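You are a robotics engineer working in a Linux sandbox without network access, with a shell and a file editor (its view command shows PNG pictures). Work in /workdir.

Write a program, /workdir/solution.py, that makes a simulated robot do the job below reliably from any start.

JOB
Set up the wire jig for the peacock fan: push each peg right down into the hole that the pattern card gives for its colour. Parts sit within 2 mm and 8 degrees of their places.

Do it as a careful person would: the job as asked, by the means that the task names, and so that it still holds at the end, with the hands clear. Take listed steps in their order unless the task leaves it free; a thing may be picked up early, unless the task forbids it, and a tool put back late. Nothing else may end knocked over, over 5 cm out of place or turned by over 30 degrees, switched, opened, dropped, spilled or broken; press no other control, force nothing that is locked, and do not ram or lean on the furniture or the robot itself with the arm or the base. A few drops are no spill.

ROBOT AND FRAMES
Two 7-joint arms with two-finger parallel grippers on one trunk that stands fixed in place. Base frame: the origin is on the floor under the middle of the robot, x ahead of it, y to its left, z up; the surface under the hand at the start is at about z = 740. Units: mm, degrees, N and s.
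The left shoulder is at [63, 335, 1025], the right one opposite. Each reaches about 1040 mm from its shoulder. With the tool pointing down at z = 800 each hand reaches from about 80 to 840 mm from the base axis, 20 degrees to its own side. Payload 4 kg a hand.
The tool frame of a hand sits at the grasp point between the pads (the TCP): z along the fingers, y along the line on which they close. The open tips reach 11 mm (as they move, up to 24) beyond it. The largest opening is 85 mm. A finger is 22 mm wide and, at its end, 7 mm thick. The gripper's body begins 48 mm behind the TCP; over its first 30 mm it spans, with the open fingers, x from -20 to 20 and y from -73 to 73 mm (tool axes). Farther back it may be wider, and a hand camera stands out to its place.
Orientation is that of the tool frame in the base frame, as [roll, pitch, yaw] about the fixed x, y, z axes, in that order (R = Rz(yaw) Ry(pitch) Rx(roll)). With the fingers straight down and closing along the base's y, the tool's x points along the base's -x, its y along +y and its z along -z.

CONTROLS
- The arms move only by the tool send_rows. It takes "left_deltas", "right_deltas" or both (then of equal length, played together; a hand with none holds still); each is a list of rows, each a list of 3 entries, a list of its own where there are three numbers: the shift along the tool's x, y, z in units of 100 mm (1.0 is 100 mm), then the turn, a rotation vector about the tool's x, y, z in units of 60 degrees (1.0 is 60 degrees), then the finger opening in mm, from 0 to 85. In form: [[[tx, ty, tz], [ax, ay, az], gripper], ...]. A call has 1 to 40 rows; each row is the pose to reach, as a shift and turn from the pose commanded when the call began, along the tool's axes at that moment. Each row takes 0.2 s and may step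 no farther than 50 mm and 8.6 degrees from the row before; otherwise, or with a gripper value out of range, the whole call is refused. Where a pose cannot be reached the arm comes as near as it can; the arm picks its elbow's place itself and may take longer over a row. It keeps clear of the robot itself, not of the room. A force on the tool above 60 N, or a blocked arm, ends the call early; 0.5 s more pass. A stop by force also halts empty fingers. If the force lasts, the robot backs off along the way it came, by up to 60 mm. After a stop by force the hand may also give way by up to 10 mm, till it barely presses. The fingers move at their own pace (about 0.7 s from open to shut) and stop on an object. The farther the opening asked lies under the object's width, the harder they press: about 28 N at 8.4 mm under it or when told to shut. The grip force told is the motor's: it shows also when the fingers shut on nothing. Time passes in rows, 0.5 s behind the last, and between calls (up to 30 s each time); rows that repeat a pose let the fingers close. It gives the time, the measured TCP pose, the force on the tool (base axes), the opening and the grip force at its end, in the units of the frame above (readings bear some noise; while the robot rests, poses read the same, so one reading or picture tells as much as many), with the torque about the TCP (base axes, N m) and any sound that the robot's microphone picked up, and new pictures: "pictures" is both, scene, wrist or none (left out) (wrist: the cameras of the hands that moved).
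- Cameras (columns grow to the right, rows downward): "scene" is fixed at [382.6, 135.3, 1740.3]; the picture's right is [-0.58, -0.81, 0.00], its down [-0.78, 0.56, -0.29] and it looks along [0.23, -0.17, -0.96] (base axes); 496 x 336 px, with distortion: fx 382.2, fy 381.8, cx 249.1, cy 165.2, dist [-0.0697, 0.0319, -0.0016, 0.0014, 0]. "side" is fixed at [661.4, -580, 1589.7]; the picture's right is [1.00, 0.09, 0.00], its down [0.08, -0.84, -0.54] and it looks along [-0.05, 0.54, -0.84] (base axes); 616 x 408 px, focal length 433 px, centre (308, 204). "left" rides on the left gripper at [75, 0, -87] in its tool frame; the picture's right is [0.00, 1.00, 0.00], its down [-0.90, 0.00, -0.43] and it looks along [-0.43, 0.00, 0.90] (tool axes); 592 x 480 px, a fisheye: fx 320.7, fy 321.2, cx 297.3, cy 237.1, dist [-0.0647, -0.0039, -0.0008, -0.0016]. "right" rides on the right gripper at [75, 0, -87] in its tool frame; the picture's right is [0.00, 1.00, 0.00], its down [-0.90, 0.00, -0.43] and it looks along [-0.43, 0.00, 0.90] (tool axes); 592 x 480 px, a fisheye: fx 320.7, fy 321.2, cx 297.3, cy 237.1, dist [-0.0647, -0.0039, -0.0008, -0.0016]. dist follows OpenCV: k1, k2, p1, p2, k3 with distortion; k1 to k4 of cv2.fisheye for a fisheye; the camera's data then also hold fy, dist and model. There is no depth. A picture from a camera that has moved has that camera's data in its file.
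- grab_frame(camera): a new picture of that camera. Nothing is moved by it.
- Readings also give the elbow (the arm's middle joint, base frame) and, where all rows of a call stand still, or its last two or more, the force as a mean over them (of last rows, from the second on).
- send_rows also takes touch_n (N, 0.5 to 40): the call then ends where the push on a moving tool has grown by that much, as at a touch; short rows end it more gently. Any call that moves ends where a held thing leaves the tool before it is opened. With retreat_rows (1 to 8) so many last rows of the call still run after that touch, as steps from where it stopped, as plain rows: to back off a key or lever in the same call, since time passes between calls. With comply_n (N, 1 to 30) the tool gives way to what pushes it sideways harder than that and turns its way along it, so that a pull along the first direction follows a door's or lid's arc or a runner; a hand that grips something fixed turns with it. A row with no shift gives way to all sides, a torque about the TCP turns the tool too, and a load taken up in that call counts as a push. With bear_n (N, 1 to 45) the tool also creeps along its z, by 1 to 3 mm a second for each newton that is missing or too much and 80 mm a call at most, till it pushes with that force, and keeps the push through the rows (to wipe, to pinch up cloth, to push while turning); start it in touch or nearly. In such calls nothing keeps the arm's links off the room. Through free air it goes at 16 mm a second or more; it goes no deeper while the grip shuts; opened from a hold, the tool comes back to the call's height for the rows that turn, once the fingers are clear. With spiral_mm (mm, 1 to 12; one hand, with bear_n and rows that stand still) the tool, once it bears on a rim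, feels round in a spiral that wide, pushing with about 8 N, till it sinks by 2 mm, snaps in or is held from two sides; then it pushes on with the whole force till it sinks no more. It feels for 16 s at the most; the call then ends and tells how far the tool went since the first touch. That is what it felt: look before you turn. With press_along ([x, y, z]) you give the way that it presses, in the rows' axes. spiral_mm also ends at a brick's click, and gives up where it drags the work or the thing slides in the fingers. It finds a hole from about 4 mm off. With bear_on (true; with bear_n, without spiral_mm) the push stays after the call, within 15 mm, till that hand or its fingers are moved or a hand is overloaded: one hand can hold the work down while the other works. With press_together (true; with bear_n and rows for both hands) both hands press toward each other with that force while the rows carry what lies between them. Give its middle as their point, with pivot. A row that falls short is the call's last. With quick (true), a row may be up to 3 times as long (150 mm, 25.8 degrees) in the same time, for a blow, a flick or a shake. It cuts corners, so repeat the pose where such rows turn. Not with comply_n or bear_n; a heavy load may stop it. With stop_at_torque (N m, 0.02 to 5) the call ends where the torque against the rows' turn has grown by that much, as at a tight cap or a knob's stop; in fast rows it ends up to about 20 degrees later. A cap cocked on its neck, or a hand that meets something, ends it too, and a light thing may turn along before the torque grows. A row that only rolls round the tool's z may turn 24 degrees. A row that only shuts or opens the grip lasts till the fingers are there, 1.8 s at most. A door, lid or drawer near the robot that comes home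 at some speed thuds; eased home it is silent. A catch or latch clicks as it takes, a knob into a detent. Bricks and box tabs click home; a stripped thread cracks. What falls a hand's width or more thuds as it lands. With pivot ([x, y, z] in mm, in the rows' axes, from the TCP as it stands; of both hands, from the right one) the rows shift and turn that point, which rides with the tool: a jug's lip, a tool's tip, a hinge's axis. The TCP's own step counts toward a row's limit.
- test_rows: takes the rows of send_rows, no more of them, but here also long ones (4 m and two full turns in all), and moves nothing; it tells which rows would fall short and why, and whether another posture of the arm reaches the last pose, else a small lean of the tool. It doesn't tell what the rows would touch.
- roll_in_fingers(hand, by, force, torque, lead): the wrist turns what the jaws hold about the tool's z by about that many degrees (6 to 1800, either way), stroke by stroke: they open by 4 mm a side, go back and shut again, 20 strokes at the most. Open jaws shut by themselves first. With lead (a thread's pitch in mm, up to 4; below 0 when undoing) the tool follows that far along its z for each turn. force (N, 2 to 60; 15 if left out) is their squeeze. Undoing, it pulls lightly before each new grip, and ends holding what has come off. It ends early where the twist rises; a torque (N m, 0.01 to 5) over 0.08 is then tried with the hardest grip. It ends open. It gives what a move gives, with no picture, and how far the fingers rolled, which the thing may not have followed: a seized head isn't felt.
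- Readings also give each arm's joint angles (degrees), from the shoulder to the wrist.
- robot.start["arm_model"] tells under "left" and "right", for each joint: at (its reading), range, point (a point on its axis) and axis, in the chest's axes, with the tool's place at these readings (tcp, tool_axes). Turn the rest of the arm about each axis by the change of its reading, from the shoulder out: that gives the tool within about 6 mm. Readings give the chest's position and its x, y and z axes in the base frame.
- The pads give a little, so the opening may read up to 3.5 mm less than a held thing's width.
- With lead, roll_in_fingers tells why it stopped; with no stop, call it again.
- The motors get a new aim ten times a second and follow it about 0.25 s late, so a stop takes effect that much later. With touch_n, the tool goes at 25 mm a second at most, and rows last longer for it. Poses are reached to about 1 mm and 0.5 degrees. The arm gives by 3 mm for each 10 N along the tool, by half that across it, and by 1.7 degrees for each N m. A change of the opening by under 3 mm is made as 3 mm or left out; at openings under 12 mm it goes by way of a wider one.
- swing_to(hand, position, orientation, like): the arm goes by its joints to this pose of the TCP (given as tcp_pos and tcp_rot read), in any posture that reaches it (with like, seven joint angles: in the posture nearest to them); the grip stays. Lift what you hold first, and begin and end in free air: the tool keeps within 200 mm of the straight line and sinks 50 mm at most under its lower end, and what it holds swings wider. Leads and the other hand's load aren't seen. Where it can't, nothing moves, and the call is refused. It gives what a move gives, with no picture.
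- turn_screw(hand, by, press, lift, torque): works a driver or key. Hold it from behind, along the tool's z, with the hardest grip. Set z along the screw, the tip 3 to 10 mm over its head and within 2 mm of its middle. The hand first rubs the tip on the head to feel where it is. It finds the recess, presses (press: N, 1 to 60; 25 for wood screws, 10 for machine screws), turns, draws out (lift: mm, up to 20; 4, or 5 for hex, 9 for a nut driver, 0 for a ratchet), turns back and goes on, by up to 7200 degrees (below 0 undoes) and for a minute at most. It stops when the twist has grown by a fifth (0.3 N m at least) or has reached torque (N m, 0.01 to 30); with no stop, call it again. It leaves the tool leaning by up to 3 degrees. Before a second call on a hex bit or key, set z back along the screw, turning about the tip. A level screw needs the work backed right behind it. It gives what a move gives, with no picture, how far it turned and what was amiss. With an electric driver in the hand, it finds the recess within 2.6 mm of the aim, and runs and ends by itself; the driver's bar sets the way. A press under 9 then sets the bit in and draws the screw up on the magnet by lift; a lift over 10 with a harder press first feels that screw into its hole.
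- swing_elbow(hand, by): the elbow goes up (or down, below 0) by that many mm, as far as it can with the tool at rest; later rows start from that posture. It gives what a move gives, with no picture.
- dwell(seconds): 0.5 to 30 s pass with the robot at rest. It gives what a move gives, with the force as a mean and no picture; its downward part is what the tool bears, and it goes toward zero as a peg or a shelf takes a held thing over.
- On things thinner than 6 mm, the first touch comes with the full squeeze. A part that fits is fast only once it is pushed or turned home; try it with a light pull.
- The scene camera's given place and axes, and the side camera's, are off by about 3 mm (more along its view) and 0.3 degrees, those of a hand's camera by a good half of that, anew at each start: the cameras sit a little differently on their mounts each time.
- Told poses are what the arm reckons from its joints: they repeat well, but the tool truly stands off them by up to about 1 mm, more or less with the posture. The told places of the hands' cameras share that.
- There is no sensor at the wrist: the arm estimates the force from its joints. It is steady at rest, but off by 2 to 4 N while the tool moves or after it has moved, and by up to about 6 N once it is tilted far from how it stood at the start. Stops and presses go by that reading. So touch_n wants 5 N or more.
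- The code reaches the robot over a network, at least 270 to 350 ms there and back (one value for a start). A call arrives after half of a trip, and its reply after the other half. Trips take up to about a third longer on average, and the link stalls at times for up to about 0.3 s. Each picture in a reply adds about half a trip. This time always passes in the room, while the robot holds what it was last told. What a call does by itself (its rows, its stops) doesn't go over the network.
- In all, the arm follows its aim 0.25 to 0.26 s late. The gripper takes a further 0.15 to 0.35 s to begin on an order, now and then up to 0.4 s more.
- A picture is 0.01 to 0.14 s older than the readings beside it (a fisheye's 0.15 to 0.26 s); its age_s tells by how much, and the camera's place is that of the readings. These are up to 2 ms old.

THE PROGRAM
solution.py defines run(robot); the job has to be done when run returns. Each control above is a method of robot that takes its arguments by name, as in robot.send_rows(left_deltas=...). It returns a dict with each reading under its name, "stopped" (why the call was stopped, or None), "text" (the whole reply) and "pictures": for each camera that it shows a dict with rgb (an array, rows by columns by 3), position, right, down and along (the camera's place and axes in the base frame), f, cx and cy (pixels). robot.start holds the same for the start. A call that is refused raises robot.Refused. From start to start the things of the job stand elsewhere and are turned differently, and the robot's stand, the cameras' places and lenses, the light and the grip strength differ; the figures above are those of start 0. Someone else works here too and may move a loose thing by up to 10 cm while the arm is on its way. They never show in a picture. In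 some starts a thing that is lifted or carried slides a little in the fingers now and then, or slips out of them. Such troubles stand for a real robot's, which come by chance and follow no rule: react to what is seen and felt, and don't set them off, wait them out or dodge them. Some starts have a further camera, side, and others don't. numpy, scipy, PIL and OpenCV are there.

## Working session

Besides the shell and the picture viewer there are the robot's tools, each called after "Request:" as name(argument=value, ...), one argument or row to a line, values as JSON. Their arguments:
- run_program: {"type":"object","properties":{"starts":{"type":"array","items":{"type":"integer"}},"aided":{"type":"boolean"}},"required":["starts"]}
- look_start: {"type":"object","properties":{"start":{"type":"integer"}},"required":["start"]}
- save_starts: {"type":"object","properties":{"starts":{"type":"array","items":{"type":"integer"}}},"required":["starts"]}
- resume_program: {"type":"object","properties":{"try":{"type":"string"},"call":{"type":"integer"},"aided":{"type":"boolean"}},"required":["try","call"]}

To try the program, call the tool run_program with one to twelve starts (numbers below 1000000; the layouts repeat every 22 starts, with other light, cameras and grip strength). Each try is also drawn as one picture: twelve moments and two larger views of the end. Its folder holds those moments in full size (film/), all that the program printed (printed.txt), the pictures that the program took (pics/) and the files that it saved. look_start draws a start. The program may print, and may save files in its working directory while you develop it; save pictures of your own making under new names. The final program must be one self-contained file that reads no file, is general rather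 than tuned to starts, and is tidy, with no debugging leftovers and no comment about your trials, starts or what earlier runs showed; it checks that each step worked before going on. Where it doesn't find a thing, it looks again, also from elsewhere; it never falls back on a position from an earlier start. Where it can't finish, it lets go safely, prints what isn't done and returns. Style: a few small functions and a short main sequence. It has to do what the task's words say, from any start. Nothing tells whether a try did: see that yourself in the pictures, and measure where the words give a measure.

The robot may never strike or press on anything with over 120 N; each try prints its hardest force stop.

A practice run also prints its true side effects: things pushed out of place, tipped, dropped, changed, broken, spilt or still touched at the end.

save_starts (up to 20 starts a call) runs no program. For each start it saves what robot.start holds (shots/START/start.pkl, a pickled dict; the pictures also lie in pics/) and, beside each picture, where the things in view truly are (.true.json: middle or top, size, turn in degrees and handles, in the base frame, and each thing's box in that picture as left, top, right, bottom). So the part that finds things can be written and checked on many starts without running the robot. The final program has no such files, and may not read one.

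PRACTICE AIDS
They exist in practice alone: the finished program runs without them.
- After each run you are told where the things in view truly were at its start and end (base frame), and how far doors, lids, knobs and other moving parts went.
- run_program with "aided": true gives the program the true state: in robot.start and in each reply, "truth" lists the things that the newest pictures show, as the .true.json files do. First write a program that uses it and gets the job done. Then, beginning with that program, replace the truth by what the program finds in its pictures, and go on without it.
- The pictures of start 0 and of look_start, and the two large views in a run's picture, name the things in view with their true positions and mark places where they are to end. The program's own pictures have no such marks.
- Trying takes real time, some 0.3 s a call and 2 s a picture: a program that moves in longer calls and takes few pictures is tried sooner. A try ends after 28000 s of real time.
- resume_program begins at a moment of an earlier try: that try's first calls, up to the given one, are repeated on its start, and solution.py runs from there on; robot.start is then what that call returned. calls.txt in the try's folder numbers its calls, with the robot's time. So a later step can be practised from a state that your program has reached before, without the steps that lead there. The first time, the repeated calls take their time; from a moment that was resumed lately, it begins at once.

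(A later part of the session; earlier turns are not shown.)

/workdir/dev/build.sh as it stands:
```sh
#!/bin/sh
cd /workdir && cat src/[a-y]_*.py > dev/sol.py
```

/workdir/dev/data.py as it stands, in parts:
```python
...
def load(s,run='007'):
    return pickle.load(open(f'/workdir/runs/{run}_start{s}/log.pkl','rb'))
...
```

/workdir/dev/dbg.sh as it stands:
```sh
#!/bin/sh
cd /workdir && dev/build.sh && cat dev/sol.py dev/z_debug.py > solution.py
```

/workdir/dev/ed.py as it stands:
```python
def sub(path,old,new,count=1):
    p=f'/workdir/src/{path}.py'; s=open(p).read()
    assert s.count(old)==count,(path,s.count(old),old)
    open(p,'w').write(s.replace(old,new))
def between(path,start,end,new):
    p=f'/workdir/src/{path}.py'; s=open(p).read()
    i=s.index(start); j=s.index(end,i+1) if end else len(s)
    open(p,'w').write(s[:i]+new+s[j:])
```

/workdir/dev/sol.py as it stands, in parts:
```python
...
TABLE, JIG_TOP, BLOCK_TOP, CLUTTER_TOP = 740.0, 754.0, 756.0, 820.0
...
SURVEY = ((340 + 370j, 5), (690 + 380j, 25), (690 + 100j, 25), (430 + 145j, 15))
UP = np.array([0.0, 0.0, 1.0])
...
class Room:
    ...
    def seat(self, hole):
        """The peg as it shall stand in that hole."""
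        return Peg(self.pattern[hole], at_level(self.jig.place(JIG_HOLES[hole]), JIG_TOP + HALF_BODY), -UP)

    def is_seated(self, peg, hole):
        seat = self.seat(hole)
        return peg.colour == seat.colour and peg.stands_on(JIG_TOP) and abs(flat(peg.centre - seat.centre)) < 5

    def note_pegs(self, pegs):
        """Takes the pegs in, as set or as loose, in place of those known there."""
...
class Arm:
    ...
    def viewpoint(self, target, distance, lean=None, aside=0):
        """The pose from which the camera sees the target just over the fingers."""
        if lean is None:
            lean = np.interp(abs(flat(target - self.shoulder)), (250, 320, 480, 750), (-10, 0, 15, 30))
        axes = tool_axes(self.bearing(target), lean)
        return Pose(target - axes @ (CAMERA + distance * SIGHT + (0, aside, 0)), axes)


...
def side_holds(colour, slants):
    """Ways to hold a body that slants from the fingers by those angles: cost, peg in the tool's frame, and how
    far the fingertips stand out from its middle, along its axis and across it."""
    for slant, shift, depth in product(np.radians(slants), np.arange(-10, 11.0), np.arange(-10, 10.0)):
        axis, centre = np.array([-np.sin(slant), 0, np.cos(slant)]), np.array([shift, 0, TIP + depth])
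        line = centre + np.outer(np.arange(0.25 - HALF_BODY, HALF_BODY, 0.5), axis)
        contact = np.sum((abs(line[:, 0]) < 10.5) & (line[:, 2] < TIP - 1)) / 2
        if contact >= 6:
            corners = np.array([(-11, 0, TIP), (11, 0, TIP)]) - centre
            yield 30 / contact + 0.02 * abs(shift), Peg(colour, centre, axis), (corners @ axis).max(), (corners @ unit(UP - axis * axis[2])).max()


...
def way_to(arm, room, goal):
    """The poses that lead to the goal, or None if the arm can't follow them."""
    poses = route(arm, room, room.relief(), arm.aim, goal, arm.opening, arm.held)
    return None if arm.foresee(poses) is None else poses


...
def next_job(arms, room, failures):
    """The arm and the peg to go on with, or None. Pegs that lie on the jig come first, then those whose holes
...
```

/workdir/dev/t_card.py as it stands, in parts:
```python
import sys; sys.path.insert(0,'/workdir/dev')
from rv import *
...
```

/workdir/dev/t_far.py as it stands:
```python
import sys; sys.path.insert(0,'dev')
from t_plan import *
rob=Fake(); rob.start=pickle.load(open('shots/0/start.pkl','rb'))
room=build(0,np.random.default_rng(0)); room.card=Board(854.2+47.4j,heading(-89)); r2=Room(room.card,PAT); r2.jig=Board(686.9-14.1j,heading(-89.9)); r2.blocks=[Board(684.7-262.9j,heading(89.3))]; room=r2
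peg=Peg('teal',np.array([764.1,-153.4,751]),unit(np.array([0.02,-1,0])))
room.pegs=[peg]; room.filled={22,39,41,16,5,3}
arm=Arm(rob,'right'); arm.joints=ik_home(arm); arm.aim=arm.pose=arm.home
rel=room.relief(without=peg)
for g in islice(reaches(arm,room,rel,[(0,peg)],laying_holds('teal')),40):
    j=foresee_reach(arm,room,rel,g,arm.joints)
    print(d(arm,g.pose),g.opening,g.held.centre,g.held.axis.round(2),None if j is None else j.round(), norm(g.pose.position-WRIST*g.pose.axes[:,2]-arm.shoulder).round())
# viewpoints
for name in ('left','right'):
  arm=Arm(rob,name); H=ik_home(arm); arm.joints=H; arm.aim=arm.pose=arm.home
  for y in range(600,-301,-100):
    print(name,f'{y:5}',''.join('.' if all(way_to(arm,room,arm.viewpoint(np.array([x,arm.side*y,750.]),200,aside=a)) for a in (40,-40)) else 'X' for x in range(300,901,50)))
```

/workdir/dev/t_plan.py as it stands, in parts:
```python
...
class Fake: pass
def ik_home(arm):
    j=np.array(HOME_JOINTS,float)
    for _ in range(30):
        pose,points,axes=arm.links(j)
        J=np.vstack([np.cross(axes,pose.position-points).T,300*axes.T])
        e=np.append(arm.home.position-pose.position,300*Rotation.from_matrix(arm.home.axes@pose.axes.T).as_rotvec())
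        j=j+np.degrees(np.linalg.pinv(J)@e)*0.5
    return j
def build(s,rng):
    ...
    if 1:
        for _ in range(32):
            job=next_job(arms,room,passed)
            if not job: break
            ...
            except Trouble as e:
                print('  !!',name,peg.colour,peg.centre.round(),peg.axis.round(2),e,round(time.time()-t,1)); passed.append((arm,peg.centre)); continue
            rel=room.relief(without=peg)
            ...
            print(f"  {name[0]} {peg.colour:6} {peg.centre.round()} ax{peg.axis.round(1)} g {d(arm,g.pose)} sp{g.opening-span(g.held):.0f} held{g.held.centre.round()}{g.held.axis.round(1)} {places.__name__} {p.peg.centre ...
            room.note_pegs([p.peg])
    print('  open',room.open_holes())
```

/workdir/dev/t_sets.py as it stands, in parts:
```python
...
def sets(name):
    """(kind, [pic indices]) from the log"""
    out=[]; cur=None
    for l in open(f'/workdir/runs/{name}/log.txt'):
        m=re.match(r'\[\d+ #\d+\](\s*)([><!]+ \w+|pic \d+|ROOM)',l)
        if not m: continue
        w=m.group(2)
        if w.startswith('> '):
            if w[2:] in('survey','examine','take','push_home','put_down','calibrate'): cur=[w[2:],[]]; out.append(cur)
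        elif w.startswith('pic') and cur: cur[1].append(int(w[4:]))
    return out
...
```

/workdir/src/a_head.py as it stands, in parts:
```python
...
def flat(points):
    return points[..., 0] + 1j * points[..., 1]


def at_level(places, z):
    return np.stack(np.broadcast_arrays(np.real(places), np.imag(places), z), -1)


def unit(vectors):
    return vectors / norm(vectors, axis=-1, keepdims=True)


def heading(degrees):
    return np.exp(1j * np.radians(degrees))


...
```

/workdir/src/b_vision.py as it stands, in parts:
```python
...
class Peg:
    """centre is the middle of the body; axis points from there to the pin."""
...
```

```bash
cd /workdir && python3 - <<'EOF'
import sys; sys.path.insert(0,'/workdir/dev')
from ed import *
sub('c_room','abs(flat(peg.centre - seat.centre)) < 5','abs(flat(peg.centre - seat.centre)) < 8')
s=open('dev/t_plan.py').read()
s=s.replace("for _ in range(32):\n            job=next_job(arms,room,passed)","cur=None\n        for _ in range(45):\n            job=cur or next_job(arms,room,passed); cur=None")
s=s.replace("passed.append((arm,peg.centre))","passed.append((arm,peg))")
s=s.replace("            room.note_pegs([p.peg])","            room.note_pegs([p.peg]); cur=None if places is seats else (arm,room.pegs[-1])")
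open('dev/t_plan.py','w').write(s)
EOF
dev/build.sh; (timeout 560 python3 dev/t_plan.py 0 1 2 3 4 5 6 7 8 9 10 > tmp/p1.txt 2>&1 &) ; timeout 560 python3 dev/t_plan.py 11 12 13 14 15 16 17 18 19 20 21 > tmp/p2.txt 2>&1; sleep 15; head -48 tmp/p1.txt; grep -h -E '==|!!|open|Error' tmp/p1.txt tmp/p2.txt | tr '\n' ' '
```

```text
== layout 0 14
  l gold   [595. 251. 761.] ax[-0. -0. -1.] g 1/15/0 sp12 held[-9.  0. 18.][-0.3  0.   1. ] seats [685.  29. 765.] 4/15/0 sp12 0.1s
  l gold   [731. 148. 761.] ax[-0. -0. -1.] g 1/15/0 sp12 held[-9.  0. 18.][-0.3  0.   1. ] seats [707.   7. 765.] -3/15/0 sp12 0.1s
  r gold   [ 628. -264.  767.] ax[-0. -0. -1.] g 0/15/0 sp12 held[-9.  0. 18.][-0.3  0.   1. ] seats [685. -59. 765.] -1/15/0 sp12 0.1s
  r gold   [ 683. -316.  767.] ax[-0. -0. -1.] g -2/15/0 sp12 held[-9.  0. 18.][-0.3  0.   1. ] seats [707. -37. 765.] -2/15/0 sp12 0.1s
  l teal   [616. 145. 761.] ax[-0. -0. -1.] g -4/15/0 sp12 held[-9.  0. 18.][-0.3  0.   1. ] seats [729.  51. 765.] 1/15/0 sp12 0.1s
  l purple [706. 301. 767.] ax[-0. -0. -1.] g 3/15/0 sp12 held[-9.  0. 18.][-0.3  0.   1. ] seats [641.  51. 765.] 4/15/0 sp12 0.1s
  l blue   [717. 250. 767.] ax[-0. -0. -1.] g -0/15/0 sp12 held[-9.  0. 18.][-0.3  0.   1. ] seats [663. -15. 765.] 8/15/0 sp12 0.1s
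  l teal   [760. 313. 767.] ax[-0. -0. -1.] g 2/15/0 sp12 held[-9.  0. 18.][-0.3  0.   1. ] seats [685.  73. 765.] 8/15/0 sp12 0.1s
  l purple [771. 262. 767.] ax[-0. -0. -1.] g -2/15/0 sp12 held[-9.  0. 18.][-0.3  0.   1. ] seats [619.   7. 765.] 0/15/0 sp12 0.1s
  r purple [ 629. -212.  767.] ax[-0. -0. -1.] g 3/15/0 sp12 held[-9.  0. 18.][-0.3  0.   1. ] seats [641. -81. 765.] -1/15/0 sp12 0.1s
  r teal   [ 683. -264.  767.] ax[-0. -0. -1.] g 1/15/0 sp12 held[-9.  0. 18.][-0.3  0.   1. ] seats [729. -81. 765.] 2/15/0 sp12 0.1s
  r purple [ 743. -355.  761.] ax[-0. -0. -1.] g 2/15/0 sp12 held[-7.  0. 22.][-0.3  0.   1. ] seats [619. -37. 765.] -13/15/0 sp12 0.1s
  r teal   [ 632. -394.  751.] ax[-0.  1. -0.] g -83/-0/-0 sp12 held[ 0.  0. 16.][-1.  0.  0.] rests [ 410. -310.  751.] 0/-0/0 sp12 0.4s
  r teal   [ 410. -310.  751.] ax[-1.  -0.1  0. ] g 0/-45/0 sp12 held[ 3.  0. 20.][-0.7  0.   0.7] stands [530. -70. 761.] 1/45/0 sp12 0.1s
  r teal   [530. -70. 761.] ax[-0. -0. -1.] g 1/15/0 sp12 held[-9.  0. 18.][-0.3  0.   1. ] seats [ 685. -103.  765.] -5/15/0 sp12 0.1s
  r teal   [ 762. -164.  751.] ax[-0.  1. -0.] g 77/-0/-7 sp12 held[ 0.  0. 22.][1. 0. 0.] rests [ 370. -190.  751.] -165/-0/-0 sp12 0.3s
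  r teal   [ 370. -190.  751.] ax[-0.8 -0.6  0. ] g 14/-45/0 sp12 held[ 3.  0. 20.][-0.7  0.   0.7] stands [530. -70. 761.] 1/45/0 sp12 0.1s
  r teal   [530. -70. 761.] ax[-0. -0. -1.] g 1/15/0 sp12 held[-9.  0. 18.][-0.3  0.   1. ] seats [751. -15. 765.] -2/15/0 sp12 0.1s
  open []
== layout 1 14
  l gold   [574. 272. 761.] ax[-0. -0. -1.] g -1/15/0 sp12 held[-7.  0. 22.][-0.3  0.   1. ] seats [687. -72. 765.] 3/15/0 sp12 0.1s
  l gold   [752. 111. 747.] ax[-1.   0.1  0. ] g 15/10/-0 sp12 held[ 0.  0. 21.][-1.   0.  -0.2] rests [450. 310. 747.] 0/10/-0 sp12 0.4s
  l gold   [450. 310. 747.] ax[-1.   0.1  0. ] g -0/-45/-0 sp12 held[ 5.  0. 23.][-0.7  0.   0.7] stands [490.  70. 761.] 33/45/0 sp12 0.1s
  l gold   [490.  70. 761.] ax[-0. -0. -1.] g 2/15/0 sp12 held[-9.  0. 18.][-0.3  0.   1. ] seats [599. -74. 765.] -0/15/0 sp12 0.1s
  r gold   [ 580. -315.  767.] ax[-0. -0. -1.] g -2/15/0 sp12 held[-9.  0. 18.][-0.3  0.   1. ] seats [665. -95. 765.] 16/15/0 sp12 0.1s
  r gold   [ 618. -405.  761.] ax[-0. -0. -1.] g -0/15/0 sp12 held[-7.  0. 22.][-0.3  0.   1. ] seats [621. -95. 765.] -23/15/0 sp12 0.1s
  l teal   [574. 124. 767.] ax[-0. -0. -1.] g -0/15/0 sp12 held[-9.  0. 18.][-0.3  0.   1. ] seats [731. -71. 765.] 1/15/0 sp12 0.1s
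  l blue   [633. 170. 767.] ax[-0. -0. -1.] g 1/15/0 sp12 held[-9.  0. 18.][-0.3  0.   1. ] seats [643. -51. 765.] 3/15/0 sp12 0.1s
  l purple [644. 277. 761.] ax[-0. -0. -1.] g -2/15/0 sp12 held[-7.  0. 19.][-0.3  0.   1. ] seats [708. -28. 765.] -1/15/0 sp12 0.1s
  l purple [688. 166. 767.] ax[-0. -0. -1.] g 0/15/0 sp12 held[-9.  0. 18.][-0.3  0.   1. ] seats [664.  -7. 765.] -1/15/0 sp12 0.1s
  l teal   [711. 273. 751.] ax[ 0.1  1.  -0. ] g -90/-0/-0 sp12 held[ 0.  0. 16.][-1.  0.  0.] rests [490. 310. 751.] -0/-0/-0 sp12 0.3s
  l teal   [490. 310. 751.] ax[-1.   0.1  0. ] g -0/-45/-0 sp12 held[ 3.  0. 20.][-0.7  0.   0.7] stands [490.  70. 761.] 33/45/0 sp12 0.1s
  l teal   [490.  70. 761.] ax[-0. -0. -1.] g 2/15/0 sp12 held[-9.  0. 18.][-0.3  0.   1. ] seats [ 710. -116.  765.] -3/15/0 sp12 0.1s
  r purple [ 544. -263.  761.] ax[-0. -0. -1.] g -1/15/0 sp12 held[ 0.  0. 21.][-0.3  0.   1. ] seats [620.  -7. 765.] -0/15/0 sp12 0.1s
  r teal   [ 635. -315.  767.] ax[-0. -0. -1.] g -2/15/0 sp12 held[-9.  0. 18.][-0.3  0.   1. ] seats [ 644. -139.  765.] -4/15/0 sp12 0.1s
  r purple [ 690. -367.  767.] ax[-0. -0. -1.] g 3/15/0 sp12 held[-9.  0. 18.][-0.3  0.   1. ] seats [576. -30. 765.] -1/15/0 sp12 0.1s
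  r teal   [ 530. -380.  751.] ax[-1.   0.1 -0. ] g 2/-0/-0 sp12 held[ 0.  0. 22.][-1.  0.  0.] rests [ 370. -190.  751.] 0/-0/0 sp12 0.3s
  r teal   [ 370. -190.  751.] ax[-0.9 -0.4  0. ] g 0/-45/0 sp12 held[ 3.  0. 20.][-0.7  0.   0.7] stands [450. -70. 761.] 42/45/0 sp12 0.1s
  r teal   [450. -70. 761.] ax[-0. -0. -1.] g 3/15/0 sp12 held[-9.  0. 18.][-0.3  0.   1. ] seats [ 578. -118.  765.] -0/15/0 sp12 0.1s
  r teal   [ 705. -192.  751.] ax[ 0.  1. -0.] g 77/-0/0 sp12 held[ 0.  0. 16.][1. 0. 0.] rests [ 370. -190.  751.] -165/-0/-0 sp12 0.3s
  r teal   [ 370. -190.  751.] ax[-0.8 -0.6  0. ] g 14/-45/0 sp12 held[ 3.  0. 20.][-0.7  0.   0.7] stands [450. -70. 761.] 42/45/0 sp12 0.1s
  r teal   [450. -70. 761.] ax[-0. -0. -1.] g 3/15/0 sp12 held[-9.  0. 18.][-0.3  0.   1. ] seats [555. -75. 765.] 2/15/0 sp12 0.1s
  open []
== layout 2 14
  l gold   [542. 226. 761.] ax[-0. -0. -1.] g 5/15/0 sp12 held[-1.  0. 20.][-0.3  0.   1. ] seats [616. -42. 765.] -3/15/0 sp12 0.1s
  l gold   [663.  96. 761.] ax[-0. -0. -1.] g -1/15/0 sp12 held[-7.  0. 22.][-0.3  0.   1. ] seats [640. -62. 765.] -3/15/0 sp12 0.1s
  r gold   [ 580. -315.  767.] ax[-0. -0. -1.] g -2/15/0 sp12 held[-9.  0. 18.][-0.3  0.   1. ] seats [552. -68. 765.] 2/15/0 sp12 0.1s
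== layout 0 14   open [] == layout 1 14   open [] == layout 2 14   open [] == layout 3 14   open [] == layout 4 14   open [] == layout 5 14   open [] == layout 6 14   open [] == layout 7 14   open [] == layout 8 14   open [] == layout 9 14   open [] == layout 10 14   open [] == layout 11 14   open [] == layout 12 14   open [] == layout 13 14   open [] == layout 14 14   open [] == layout 15 14   open [] == layout 16 14   open [] == layout 17 14   open [] == layout 18 14   open [] == layout 19 14   open [] == layout 20 14   open [] == layout 21 14   open [] 
```

```bash
cd /workdir && python3 - <<'EOF'
import sys; sys.path.insert(0,'/workdir/dev')
from ed import *
sub('e_plan','''            yield 30 / contact + 0.02 * abs(shift), Peg(colour, centre, axis), (corners @ axis).max(), (corners @ unit(UP - axis * axis[2])).max()''',
'''            along, across = (corners @ axis).max(), (corners @ unit(UP - axis * axis[2])).max()
            yield 30 / contact + 0.01 * shift**2, Peg(colour, centre, axis), along, across''')
EOF
dev/build.sh; timeout 100 python3 dev/t_plan.py 5 | cut -c1-170; sed -i '/^for g in islice/,/^# viewpoints/d' dev/t_far.py; sed -i "s/'.' if all(way_to(arm,room,arm.viewpoint(np.array(\[x,arm.side\*y,750.\]),200,aside=a)) for a in (40,-40)) else 'X'/str(sum(bool(way_to(arm,room,arm.viewpoint(np.array([x,arm.side*y,750.]),200,aside=arm.side*a))) for a in (40,-40,-120,-200)))/; s/range(300,901,50)/range(250,901,50)/" dev/t_far.py; timeout 400 python3 dev/t_far.py | head -10
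cat > dev/t_sv.py <<'EOF'
import sys; sys.path.insert(0,'dev')
from t_plan import *
for s in (0,3):
  rob=Fake(); rob.start=pickle.load(open(f'shots/{s}/start.pkl','rb')); room=build(s,np.random.default_rng(0))
  arm=Arm(rob,'right'); H=ik_home(arm); arm.joints=H; arm.aim=arm.pose=arm.home
  for turn in range(8):
    sh=30*heading(140*turn)*(turn>0)
    print([bool(way_to(arm,room,arm.viewpoint(at_level(p+sh,TABLE)*(1,arm.side,1),385,l))) for p,l in SURVEY])
EOF
timeout 100 python3 dev/t_sv.py | uniq -c
```

```text
== layout 5 14
  l gold   [593. 262. 761.] ax[-0. -0. -1.] g 0/15/0 sp12 held[-4.  0. 20.][-0.3  0.   1. ] seats [685.  29. 765.] 4/15/0 sp12 0.1s
  l gold   [740. 183. 767.] ax[-0. -0. -1.] g -2/15/0 sp12 held[-1.  0. 20.][-0.3  0.   1. ] seats [707.   7. 765.] -3/15/0 sp12 0.1s
  r gold   [ 662. -296.  767.] ax[-0. -0. -1.] g -4/15/0 sp12 held[-1.  0. 20.][-0.3  0.   1. ] seats [685. -59. 765.] -1/15/0 sp12 0.1s
  r gold   [ 714. -351.  767.] ax[-0. -0. -1.] g 1/15/0 sp12 held[-1.  0. 20.][-0.3  0.   1. ] seats [707. -37. 765.] -2/15/0 sp12 0.1s
  l blue   [685. 235. 767.] ax[-0. -0. -1.] g 2/15/0 sp12 held[-1.  0. 20.][-0.3  0.   1. ] seats [663. -15. 765.] 0/15/0 sp12 0.1s
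  l purple [685. 287. 767.] ax[-0. -0. -1.] g -3/15/0 sp12 held[-1.  0. 20.][-0.3  0.   1. ] seats [641.  51. 765.] 4/15/0 sp12 0.1s
  l purple [740. 235. 767.] ax[-0. -0. -1.] g 1/15/0 sp12 held[-1.  0. 20.][-0.3  0.   1. ] seats [619.   7. 765.] 0/15/0 sp12 0.1s
  l teal   [618. 124. 751.] ax[0. 0. 1.] g -63/45/0 sp12 held[-1.  0. 22.][ 0.7  0.  -0.7] rests [490. 190. 751.] 134/-45/0 sp12 0.5s
  l teal   [490. 190. 751.] ax[-0.4  0.9  0. ] g -44/-45/-0 sp12 held[ 3.  0. 20.][-0.7  0.   0.7] stands [530.  70. 761.] -1/45/0 sp12 0.1s
  l teal   [530.  70. 761.] ax[-0. -0. -1.] g -1/15/0 sp12 held[-1.  0. 20.][-0.3  0.   1. ] seats [729.  51. 765.] 1/15/0 sp12 0.1s
  l teal   [830. 276. 751.] ax[-1. -0. -0.] g 6/20/0 sp12 held[ 0.  0. 19.][-0.9  0.  -0.3] rests [410.  70. 751.] 0/20/-0 sp12 0.3s
  l teal   [410.  70. 751.] ax[-0.8  0.6  0. ] g -0/-45/-0 sp12 held[ 3.  0. 20.][-0.7  0.   0.7] stands [530.  70. 761.] -1/45/0 sp12 0.1s
  l teal   [530.  70. 761.] ax[-0. -0. -1.] g -1/15/0 sp12 held[-1.  0. 20.][-0.3  0.   1. ] seats [685.  73. 765.] -7/15/0 sp12 0.1s
  r teal   [ 659. -348.  767.] ax[-0. -0. -1.] g 1/15/0 sp12 held[-1.  0. 20.][-0.3  0.   1. ] seats [729. -81. 765.] 2/15/0 sp12 0.1s
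  r purple [ 666. -244.  767.] ax[-0. -0. -1.] g -1/15/0 sp12 held[-1.  0. 20.][-0.3  0.   1. ] seats [641. -81. 765.] -1/15/0 sp12 0.1s
  r teal   [ 717. -299.  767.] ax[-0. -0. -1.] g -3/15/0 sp12 held[-1.  0. 20.][-0.3  0.   1. ] seats [ 685. -103.  765.] -5/15/0 sp12 0.1s
  r teal   [ 768. -174.  761.] ax[-0. -0. -1.] g 2/15/0 sp12 held[-1.  0. 20.][-0.3  0.   1. ] seats [751. -15. 765.] -2/15/0 sp12 0.1s
  r purple [ 769. -354.  767.] ax[-0. -0. -1.] g 2/15/0 sp12 held[-1.  0. 20.][-0.3  0.   1. ] seats [619. -37. 765.] 2/15/0 sp12 0.1s
  open []
left   600 22223333333333
left   500 33444444444444
left   400 44444444444444
left   300 44444444444444
left   200 44444444444444
left   100 44444444444444
left     0 44444444444444
left  -100 44444444444442
left  -200 44444444444410
left  -300 44444444443000
     16 [True, True, True, True]
```

```bash
cd /workdir && dev/dbg.sh && python3 -c "import ast;ast.parse(open('solution.py').read())" && (python3 -m pyflakes dev/sol.py 2>/dev/null || true)
```

```text
(no output)
```

Request:
run_program(
  starts=[13,14,15,16,17,18,19,20],
  aided=true,
)

```text
start 13: the program ran to its end; ended at 942 s after 543 calls; force stops 0; side effects: none; picture: runs/011_start13/film.png
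truly, at the start (base frame, mm): wire jig middle [635.0, 35.0, 747.0], turned -90.0 degrees; jig peg middle [631.0, 317.0, 762.0], turned 88.0 degrees; jig peg middle [578.0, 371.0, 762.0], turned 88.0 degrees; jig peg middle [726.0, 245.0, 747.0], turned -93.0 degrees; jig peg middle [634.0, -251.0, 762.0], turned 96.0 degrees; jig peg middle [574.0, -205.0, 762.0], turned 96.0 degrees; jig peg middle [574.0, 267.0, 762.0], turned 88.0 degrees; jig peg middle [688.0, 366.0, 762.0], turned 88.0 degrees; jig peg middle [678.0, -142.0, 762.0], turned 96.0 degrees; jig peg middle [629.0, -199.0, 762.0], turned 96.0 degrees; jig peg middle [579.0, -257.0, 762.0], turned 96.0 degrees; jig peg middle [732.0, 332.0, 748.0], turned -87.0 degrees; jig peg middle [633.0, 369.0, 762.0], turned 88.0 degrees; jig peg middle [569.0, -153.0, 762.0], turned 96.0 degrees; jig peg middle [765.0, -307.0, 748.0], turned -129.0 degrees; peg block middle [629.0, -199.0, 748.0], turned -84.0 degrees
truly, at the end (base frame, mm): wire jig middle [635.0, 35.0, 747.0], turned -90.0 degrees; jig peg middle [613.0, 35.0, 760.0], turned 57.0 degrees; jig peg middle [635.0, 79.0, 760.0], turned 57.0 degrees; jig peg middle [657.0, 57.0, 760.0], turned 1.0 degrees; jig peg middle [657.0, 13.0, 760.0], turned 118.0 degrees; jig peg middle [635.0, -9.0, 760.0], turned 111.0 degrees; jig peg middle [679.0, 101.0, 760.0], turned 74.0 degrees; jig peg middle [635.0, 123.0, 760.0], turned 64.0 degrees; jig peg middle [701.0, 35.0, 760.0], turned 111.0 degrees; jig peg middle [635.0, -52.0, 760.0], turned 103.0 degrees; jig peg middle [679.0, -31.0, 760.0], turned 111.0 degrees; jig peg middle [569.0, 57.0, 760.0], turned -118.0 degrees; jig peg middle [591.0, 101.0, 760.0], turned 65.0 degrees; jig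 peg middle [591.0, -31.0, 760.0], turned 103.0 degrees; jig peg middle [569.0, 13.0, 760.0], turned -54.0 degrees; small basket middle [543.0, -490.0, 770.0], turned -90.0 degrees
Looking again: the blue peg does not stand in C5.
Done: all 14 pegs stand in their holes.

start 14: the program ran to its end; ended at 1162 s after 674 calls; force stops 0; side effects: none; picture: runs/011_start14/film.png
truly, at the start (base frame, mm): wire jig middle [709.0, -63.0, 747.0], turned 98.0 degrees; jig peg middle [682.0, 176.0, 762.0], turned 90.0 degrees; jig peg middle [574.0, 196.0, 747.0], turned -89.0 degrees; jig peg middle [737.0, 124.0, 762.0], turned 90.0 degrees; jig peg middle [687.0, -364.0, 762.0], turned 88.0 degrees; jig peg middle [634.0, -310.0, 762.0], turned 88.0 degrees; jig peg middle [627.0, 123.0, 762.0], turned 90.0 degrees; jig peg middle [723.0, 296.0, 751.0], turned 179.0 degrees; jig peg middle [746.0, -262.0, 762.0], turned 88.0 degrees; jig peg middle [689.0, -312.0, 762.0], turned 88.0 degrees; jig peg middle [632.0, -362.0, 762.0], turned 88.0 degrees; jig peg middle [737.0, 176.0, 762.0], turned 90.0 degrees; jig peg middle [681.0, 227.0, 762.0], turned 90.0 degrees; jig peg middle [636.0, -258.0, 762.0], turned 88.0 degrees; jig peg middle [770.0, -404.0, 756.0], turned 86.0 degrees; peg block middle [682.0, 176.0, 748.0], turned -90.0 degrees
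truly, at the end (base frame, mm): wire jig middle [709.0, -63.0, 747.0], turned 98.0 degrees; jig peg middle [731.0, -60.0, 760.0], turned 75.0 degrees; jig peg middle [684.0, -45.0, 760.0], turned 52.0 degrees; jig peg middle [703.0, -20.0, 760.0], turned 75.0 degrees; jig peg middle [715.0, -106.0, 760.0], turned 108.0 degrees; jig peg middle [690.0, -88.0, 760.0], turned 22.0 degrees; jig peg middle [697.0, 24.0, 760.0], turned 91.0 degrees; jig peg middle [656.0, -4.0, 760.0], turned 123.0 degrees; jig peg middle [644.0, -72.0, 760.0], turned 103.0 degrees; jig peg middle [675.0, -134.0, 760.0], turned 103.0 degrees; jig peg middle [721.0, -150.0, 760.0], turned 102.0 degrees; jig peg middle [771.0, -32.0, 760.0], turned 89.0 degrees; jig peg middle [744.0, 8.0, 760.0], turned 76.0 degrees; jig peg middle [762.0, -122.0, 760.0], turned 95.0 degrees; jig peg middle [778.0, -75.0, 760.0], turned 139.0 degrees; teal t-shirt middle [627.0, 480.0, 766.0], its own corners (two of the hem, then the upper outer ends) [[604.0, 535.0, 746.0], [651.0, 510.0, 742.0], [593.0, 471.0, 741.0], [773.0, 482.0, 747.0]], the middle of its top edge [665.0, 441.0, 742.0], 20% lying open
Looking again: the gold peg is no longer where it was.
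Looking again: the peg slipped out.
Looking again: the peg slipped out.
Looking again: the blue peg does not stand in C5.
Looking again: the teal peg did not go into G5.
Done: all 14 pegs stand in their holes.

start 15: the program ran to its end; ended at 874 s after 504 calls; force stops 0; side effects: none; picture: runs/011_start15/film.png
truly, at the start (base frame, mm): wire jig middle [654.0, -25.0, 747.0], turned -15.0 degrees; jig peg middle [676.0, 253.0, 762.0], turned 93.0 degrees; jig peg middle [618.0, 302.0, 762.0], turned 93.0 degrees; jig peg middle [774.0, 147.0, 756.0], turned -76.0 degrees; jig peg middle [685.0, -317.0, 762.0], turned 90.0 degrees; jig peg middle [595.0, -296.0, 756.0], turned -19.0 degrees; jig peg middle [617.0, 145.0, 756.0], turned 147.0 degrees; jig peg middle [778.0, 254.0, 756.0], turned 124.0 degrees; jig peg middle [740.0, -213.0, 762.0], turned 90.0 degrees; jig peg middle [685.0, -265.0, 762.0], turned 90.0 degrees; jig peg middle [630.0, -317.0, 762.0], turned 90.0 degrees; jig peg middle [731.0, 256.0, 762.0], turned 93.0 degrees; jig peg middle [673.0, 305.0, 762.0], turned 93.0 degrees; jig peg middle [635.0, -163.0, 748.0], turned -178.0 degrees; jig peg middle [740.0, -317.0, 762.0], turned 90.0 degrees; peg block middle [676.0, 253.0, 748.0], turned -87.0 degrees
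truly, at the end (base frame, mm): wire jig middle [654.0, -25.0, 747.0], turned -15.0 degrees; jig peg middle [648.0, -46.0, 760.0], turned 71.0 degrees; jig peg middle [681.0, -9.0, 760.0], turned 63.0 degrees; jig peg middle [638.0, 2.0, 760.0], turned -91.0 degrees; jig peg middle [697.0, -36.0, 760.0], turned 67.0 degrees; jig peg middle [612.0, -14.0, 760.0], turned 3.0 degrees; jig peg middle [671.0, 39.0, 760.0], turned 170.0 degrees; jig peg middle [729.0, 1.0, 760.0], turned 102.0 degrees; jig peg middle [601.0, 34.0, 760.0], turned 120.0 degrees; jig peg middle [569.0, -3.0, 760.0], turned 113.0 degrees; jig peg middle [739.0, -47.0, 760.0], turned 112.0 degrees; jig peg middle [659.0, -95.0, 760.0], turned 63.0 degrees; jig peg middle [707.0, -84.0, 760.0], turned 65.0 degrees; jig peg middle [579.0, -51.0, 760.0], turned 38.0 degrees; jig peg middle [616.0, -83.0, 760.0], turned 112.0 degrees; small basket middle [593.0, -540.0, 770.0], turned -90.0 degrees
Done: all 14 pegs stand in their holes.

start 16: the program ran to its end; ended at 983 s after 531 calls; force stops 0; side effects: none; picture: runs/011_start16/film.png
truly, at the start (base frame, mm): wire jig middle [714.0, -75.0, 747.0], turned -70.0 degrees; jig peg middle [730.0, 211.0, 762.0], turned 95.0 degrees; jig peg middle [670.0, 258.0, 762.0], turned 95.0 degrees; jig peg middle [704.0, 96.0, 756.0], turned 178.0 degrees; jig peg middle [735.0, -367.0, 762.0], turned 90.0 degrees; jig peg middle [680.0, -315.0, 762.0], turned 90.0 degrees; jig peg middle [680.0, 154.0, 762.0], turned 95.0 degrees; jig peg middle [780.0, 268.0, 762.0], turned 95.0 degrees; jig peg middle [790.0, -263.0, 762.0], turned 90.0 degrees; jig peg middle [735.0, -315.0, 762.0], turned 90.0 degrees;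 jig peg middle [680.0, -367.0, 762.0], turned 90.0 degrees; jig peg middle [785.0, 216.0, 762.0], turned 95.0 degrees; jig peg middle [725.0, 263.0, 762.0], turned 95.0 degrees; jig peg middle [680.0, -263.0, 762.0], turned 90.0 degrees; jig peg middle [856.0, -347.0, 748.0], turned -86.0 degrees; peg block middle [730.0, 211.0, 748.0], turned -85.0 degrees
truly, at the end (base frame, mm): wire jig middle [714.0, -75.0, 747.0], turned -70.0 degrees; jig peg middle [693.0, -82.0, 760.0], turned 73.0 degrees; jig peg middle [699.0, -34.0, 760.0], turned -130.0 degrees; jig peg middle [727.0, -46.0, 760.0], turned 174.0 degrees; jig peg middle [742.0, -88.0, 760.0], turned 120.0 degrees; jig peg middle [729.0, -116.0, 760.0], turned 105.0 degrees; jig peg middle [732.0, 3.0, 760.0], turned 81.0 degrees; jig peg middle [684.0, 8.0, 760.0], turned 73.0 degrees; jig peg middle [776.0, -52.0, 760.0], turned 104.0 degrees; jig peg middle [778.0, -121.0, 760.0], turned 96.0 degrees; jig peg middle [745.0, -157.0, 760.0], turned 104.0 degrees; jig peg middle [644.0, -77.0, 760.0], turned 65.0 degrees; jig peg middle [650.0, -28.0, 760.0], turned 73.0 degrees; jig peg middle [696.0, -151.0, 760.0], turned 96.0 degrees; jig peg middle [660.0, -118.0, 760.0], turned -67.0 degrees; teal t-shirt middle [677.0, 481.0, 766.0], its own corners (two of the hem, then the upper outer ends) [[654.0, 536.0, 746.0], [701.0, 510.0, 742.0], [643.0, 471.0, 741.0], [823.0, 482.0, 747.0]], the middle of its top edge [715.0, 441.0, 742.0], 20% lying open
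Looking again: the peg slipped out.
Done: all 14 pegs stand in their holes.

start 17: the program ran to its end; ended at 1496 s after 837 calls; force stops 0; side effects: none; picture: runs/011_start17/film.png
truly, at the start (base frame, mm): wire jig middle [685.0, -15.0, 747.0], turned -90.0 degrees; jig peg middle [676.0, 219.0, 762.0], turned 86.0 degrees; jig peg middle [561.0, 281.0, 747.0], turned -94.0 degrees; jig peg middle [727.0, 164.0, 762.0], turned 86.0 degrees; jig peg middle [685.0, -317.0, 762.0], turned 90.0 degrees; jig peg middle [630.0, -265.0, 762.0], turned 90.0 degrees; jig peg middle [618.0, 171.0, 762.0], turned 86.0 degrees; jig peg middle [711.0, 359.0, 751.0], turned -5.0 degrees; jig peg middle [732.0, -164.0, 751.0], turned -180.0 degrees; jig peg middle [685.0, -265.0, 762.0], turned 90.0 degrees; jig peg middle [554.0, -296.0, 751.0], turned 86.0 degrees; jig peg middle [776.0, 215.0, 756.0], turned -90.0 degrees; jig peg middle [679.0, 271.0, 762.0], turned 86.0 degrees; jig peg middle [620.0, -163.0, 748.0], turned -178.0 degrees; jig peg middle [732.0, -357.0, 756.0], turned 109.0 degrees; peg block middle [685.0, -265.0, 748.0], turned -90.0 degrees
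truly, at the end (base frame, mm): wire jig middle [684.0, -16.0, 747.0], turned -90.0 degrees; jig peg middle [662.0, -16.0, 760.0], turned 64.0 degrees; jig peg middle [707.0, 6.0, 760.0], turned 123.0 degrees; jig peg middle [685.0, 28.0, 760.0], turned 79.0 degrees; jig peg middle [684.0, -60.0, 760.0], turned 114.0 degrees; jig peg middle [706.0, -38.0, 760.0], turned -93.0 degrees; jig peg middle [729.0, 50.0, 760.0], turned 79.0 degrees; jig peg middle [685.0, 72.0, 760.0], turned -93.0 degrees; jig peg middle [751.0, -16.0, 760.0], turned 102.0 degrees; jig peg middle [728.0, -82.0, 760.0], turned 104.0 degrees; jig peg middle [684.0, -104.0, 760.0], turned -175.0 degrees; jig peg middle [619.0, 6.0, 760.0], turned -112.0 degrees; jig peg middle [641.0, 50.0, 760.0], turned 74.0 degrees; jig peg middle [640.0, -81.0, 760.0], turned 49.0 degrees; jig peg middle [618.0, -37.0, 760.0], turned 174.0 degrees; small basket middle [593.0, -540.0, 770.0], turned -90.0 degrees
Looking again: the gold peg did not go into D7.
Looking again: the fingers missed the purple peg.
Looking again: the peg slipped out.
Done: all 14 pegs stand in their holes.

start 18: the program ran to its end; ended at 1340 s after 743 calls; force stops 0; side effects: none; picture: runs/011_start18/film.png
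truly, at the start (base frame, mm): wire jig middle [685.0, -15.0, 747.0], turned -90.0 degrees; jig peg middle [708.0, 239.0, 762.0], turned 94.0 degrees; jig peg middle [597.0, 308.0, 747.0], turned -81.0 degrees; jig peg middle [766.0, 192.0, 762.0], turned 94.0 degrees; jig peg middle [687.0, -332.0, 762.0], turned 94.0 degrees; jig peg middle [629.0, -285.0, 762.0], turned 94.0 degrees; jig peg middle [654.0, 120.0, 751.0], turned 6.0 degrees; jig peg middle [759.0, 295.0, 762.0], turned 94.0 degrees; jig peg middle [797.0, -226.0, 751.0], turned 92.0 degrees; jig peg middle [683.0, -280.0, 762.0], turned 94.0 degrees; jig peg middle [567.0, -347.0, 751.0], turned -84.0 degrees; jig peg middle [762.0, 243.0, 762.0], turned 94.0 degrees; jig peg middle [704.0, 291.0, 762.0], turned 94.0 degrees; jig peg middle [625.0, -233.0, 762.0], turned 94.0 degrees; jig peg middle [776.0, -388.0, 748.0], turned -171.0 degrees; peg block middle [683.0, -280.0, 748.0], turned -86.0 degrees
truly, at the end (base frame, mm): wire jig middle [685.0, -15.0, 747.0], turned -90.0 degrees; jig peg middle [663.0, -15.0, 760.0], turned 71.0 degrees; jig peg middle [707.0, 7.0, 760.0], turned -25.0 degrees; jig peg middle [685.0, 29.0, 760.0], turned 79.0 degrees; jig peg middle [707.0, -37.0, 760.0], turned 118.0 degrees; jig peg middle [685.0, -59.0, 760.0], turned 109.0 degrees; jig peg middle [685.0, 73.0, 760.0], turned 4.0 degrees; jig peg middle [729.0, 51.0, 760.0], turned 72.0 degrees; jig peg middle [751.0, -15.0, 760.0], turned 112.0 degrees; jig peg middle [729.0, -81.0, 760.0], turned 109.0 degrees; jig peg middle [685.0, -103.0, 760.0], turned 13.0 degrees; jig peg middle [619.0, 7.0, 760.0], turned 71.0 degrees; jig peg middle [641.0, 51.0, 760.0], turned 72.0 degrees; jig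 peg middle [641.0, -81.0, 760.0], turned 108.0 degrees; jig peg middle [619.0, -37.0, 760.0], turned -95.0 degrees; small basket middle [593.0, -540.0, 770.0], turned -90.0 degrees
Looking again: the blue peg does not stand in C5.
Looking again: the teal peg did not go into D9.
Looking again: the fingers missed the teal peg.
Done: all 14 pegs stand in their holes.

start 19: the program ran to its end; ended at 1308 s after 728 calls; force stops 0; side effects: none; picture: runs/011_start19/film.png
truly, at the start (base frame, mm): wire jig middle [635.0, -115.0, 747.0], turned -90.0 degrees; jig peg middle [635.0, 135.0, 762.0], turned 90.0 degrees; jig peg middle [541.0, 164.0, 756.0], turned -43.0 degrees; jig peg middle [726.0, 74.0, 756.0], turned 35.0 degrees; jig peg middle [649.0, -453.0, 756.0], turned -54.0 degrees; jig peg middle [580.0, -365.0, 762.0], turned 90.0 degrees; jig peg middle [561.0, 26.0, 751.0], turned 3.0 degrees; jig peg middle [765.0, 168.0, 751.0], turned 82.0 degrees; jig peg middle [690.0, -313.0, 762.0], turned 90.0 degrees; jig peg middle [635.0, -365.0, 762.0], turned 90.0 degrees; jig peg middle [513.0, -441.0, 751.0], turned 87.0 degrees; jig peg middle [690.0, 135.0, 762.0], turned 90.0 degrees; jig peg middle [612.0, 240.0, 748.0], turned -1.0 degrees; jig peg middle [580.0, -313.0, 762.0], turned 90.0 degrees; jig peg middle [758.0, -384.0, 748.0], turned 89.0 degrees; peg block middle [635.0, -365.0, 748.0], turned -90.0 degrees
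truly, at the end (base frame, mm): wire jig middle [633.0, -114.0, 747.0], turned -90.0 degrees; jig peg middle [611.0, -114.0, 760.0], turned 75.0 degrees; jig peg middle [633.0, -70.0, 760.0], turned -60.0 degrees; jig peg middle [655.0, -92.0, 760.0], turned 27.0 degrees; jig peg middle [656.0, -136.0, 760.0], turned 98.0 degrees; jig peg middle [634.0, -158.0, 760.0], turned 104.0 degrees; jig peg middle [677.0, -48.0, 760.0], turned 10.0 degrees; jig peg middle [633.0, -26.0, 760.0], turned 153.0 degrees; jig peg middle [634.0, -202.0, 760.0], turned 105.0 degrees; jig peg middle [678.0, -180.0, 760.0], turned 105.0 degrees; jig peg middle [700.0, -114.0, 760.0], turned 33.0 degrees; jig peg middle [589.0, -49.0, 760.0], turned 67.0 degrees; jig peg middle [567.0, -93.0, 760.0], turned 145.0 degrees; jig peg middle [590.0, -181.0, 760.0], turned 105.0 degrees; jig peg middle [568.0, -136.0, 760.0], turned -134.0 degrees; teal t-shirt middle [577.0, 431.0, 766.0], its own corners (two of the hem, then the upper outer ends) [[554.0, 486.0, 746.0], [601.0, 460.0, 742.0], [543.0, 421.0, 741.0], [723.0, 432.0, 747.0]], the middle of its top edge [615.0, 391.0, 742.0], 20% lying open
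Looking again: the gold peg is no longer where it was.
Looking again: the purple peg is no longer where it was.
Looking again: the gold peg is not where it was seen.
Done: all 14 pegs stand in their holes.

start 20: the program ran to its end; ended at 1242 s after 697 calls; force stops 0; side effects: none; picture: runs/011_start20/film.png
truly, at the start (base frame, mm): wire jig middle [685.0, -15.0, 747.0], turned -90.0 degrees; jig peg middle [685.0, 235.0, 762.0], turned 90.0 degrees; jig peg middle [618.0, 327.0, 756.0], turned 137.0 degrees; jig peg middle [764.0, 143.0, 756.0], turned -123.0 degrees; jig peg middle [704.0, -332.0, 762.0], turned 107.0 degrees; jig peg middle [637.0, -298.0, 762.0], turned 107.0 degrees; jig peg middle [603.0, 139.0, 751.0], turned 3.0 degrees; jig peg middle [801.0, 345.0, 751.0], turned -94.0 degrees; jig peg middle [724.0, -157.0, 751.0], turned -172.0 degrees; jig peg middle [689.0, -282.0, 762.0], turned 107.0 degrees; jig peg middle [568.0, -354.0, 751.0], turned 107.0 degrees; jig peg middle [740.0, 235.0, 762.0], turned 90.0 degrees; jig peg middle [698.0, 360.0, 748.0], turned 176.0 degrees; jig peg middle [583.0, -311.0, 749.0], turned -59.0 degrees; jig peg middle [753.0, -375.0, 748.0], turned -163.0 degrees; peg block middle [685.0, 235.0, 748.0], turned -90.0 degrees
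truly, at the end (base frame, mm): wire jig middle [685.0, -15.0, 747.0], turned -90.0 degrees; jig peg middle [663.0, -15.0, 760.0], turned 68.0 degrees; jig peg middle [685.0, 29.0, 760.0], turned 114.0 degrees; jig peg middle [707.0, 7.0, 760.0], turned -139.0 degrees; jig peg middle [707.0, -37.0, 760.0], turned 129.0 degrees; jig peg middle [685.0, -59.0, 760.0], turned 129.0 degrees; jig peg middle [729.0, 51.0, 760.0], turned 59.0 degrees; jig peg middle [685.0, 73.0, 760.0], turned -169.0 degrees; jig peg middle [751.0, -15.0, 760.0], turned 115.0 degrees; jig peg middle [729.0, -81.0, 760.0], turned 121.0 degrees; jig peg middle [685.0, -102.0, 760.0], turned -41.0 degrees; jig peg middle [641.0, 51.0, 760.0], turned 75.0 degrees; jig peg middle [619.0, 7.0, 760.0], turned 143.0 degrees; jig peg middle [641.0, -81.0, 760.0], turned 95.0 degrees; jig peg middle [619.0, -37.0, 760.0], turned -60.0 degrees; small basket middle [593.0, -540.0, 770.0], turned -90.0 degrees
Looking again: the blue peg does not stand in C5.
Done: all 14 pegs stand in their holes.
```

View /workdir/runs/011_start17/film.png

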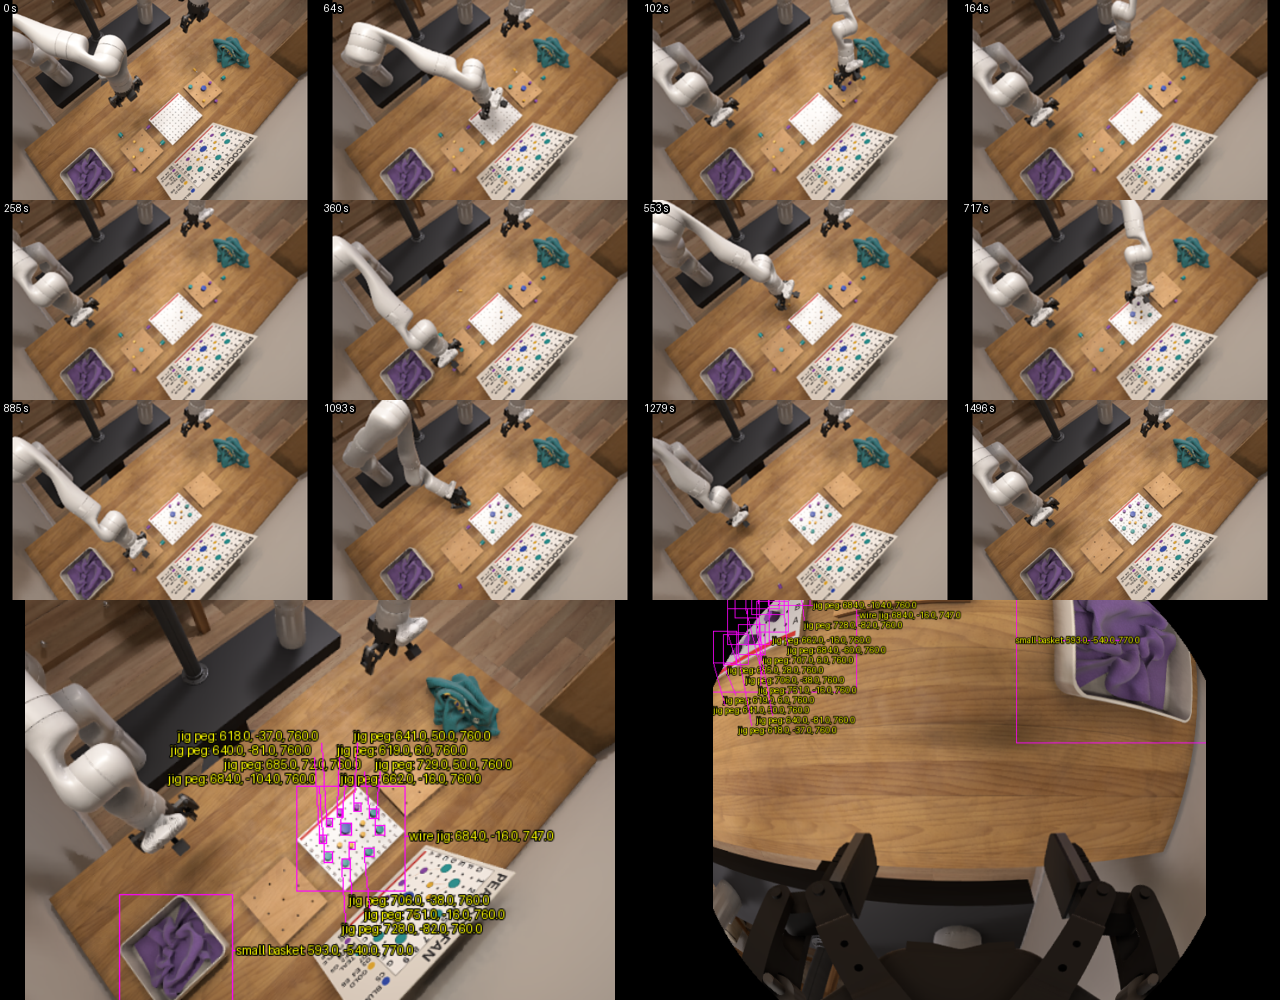

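```bash
cd /workdir; ls runs/011_start13 | tr '\n' ' '; for r in runs/011_*; do echo $r; grep -E '^\S+ \S+ !!' $r/log.txt | cut -c1-150; done; cat > dev/stands.py <<'EOF'
import re,sys,glob
for d in sorted(sum((glob.glob(f'/workdir/runs/{a}*') for a in sys.argv[1:]),[])):
    out=[]; pend=None; ins=''
    for l in open(d+'/log.txt'):
        if '> put_down' in l: pend=l.split()[-1][0]
        m=re.search(r'< examine (\w+)\[.*\]ax\[(.*)\]',l)
        if m and pend:
            z=float(m.group(2).split(',')[2]); out.append(pend+('+' if (z<-.99 if pend=='s' else abs(z)<.01) else f'FAIL({m.group(1)} {l.split()[1]})')); pend=None
        if '!!' in l and pend: out.append(pend+'!'+l.split()[1]); pend=None
        if '> push_home' in l: ins+='.'
        if 'bear_n' in l: ins=ins[:-1]+('S' if 'spiral' in l else 'p' if "'bear_n': 10}" in l else ins[-1])
    print(d[14:],' '.join(out),'|',ins)
EOF
python3 dev/stands.py 011
```

```text
calls.txt film film.png log.txt meta.pkl pics pics.pkl printed.txt relief252.png relief44.png relief543.png solution.py state_push_home_232.pkl runs/011_start13
[411 #232] !! push_home Trouble('the blue peg does not stand in C5')
runs/011_start14
[182 #93] !! take Trouble('the gold peg is no longer where it was')
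[312 #171] !! push_home Trouble('the peg slipped out')
[367 #205] !! put_down Trouble('the peg slipped out')
[635 #369] !! push_home Trouble('the blue peg does not stand in C5')
[1002 #578] !! push_home Trouble('the teal peg did not go into G5')
runs/011_start15
runs/011_start16
[134 #63] !! push_home Trouble('the peg slipped out')
runs/011_start17
[306 #152] !! push_home Trouble('the gold peg did not go into D7')
[938 #512] !! take Trouble('the fingers missed the purple peg')
[992 #547] !! put_down Trouble('the peg slipped out')
runs/011_start18
[427 #233] !! push_home Trouble('the blue peg does not stand in C5')
[861 #473] !! push_home Trouble('the teal peg did not go into D9')
[925 #511] !! take Trouble('the fingers missed the teal peg')
runs/011_start19
[251 #128] !! take Trouble('the gold peg is no longer where it was')
[491 #268] !! take Trouble('the purple peg is no longer where it was')
[1124 #624] !! examine Trouble('the gold peg is not where it was seen')
runs/011_start20
[297 #166] !! push_home Trouble('the blue peg does not stand in C5')
011_start13 r+ s+ r+ s+ r+ s+ | .p...S........
011_start14 r+ s+ r!#205] s+ r+ s+ s+ | ...S.....SSSpS.S
011_start15 r+ s+ | .p.pS..p.p...p
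011_start16 r+ s+ r+ s+ | .SS...p...SS..S
011_start17 r+ s+ s+ r+ sFAIL(gold #247]) r+ s+ r+ s+ r!#547] r+ s+ r+ s+ r+ s+ r+ s+ | ..SSS...SSSp...
011_start18 r+ s+ r+ s+ r+ s+ s+ r+ s+ r+ s+ r+ s+ | .pSp.....p.SS..
011_start19 r+ s+ r+ s+ r+ s+ r+ s+ r+ s+ r+ s+ | pSS..ppppp.p.S
011_start20 r+ s+ r+ s+ r+ s+ r+ s+ r+ s+ r+ s+ r+ s+ | .....p........
```

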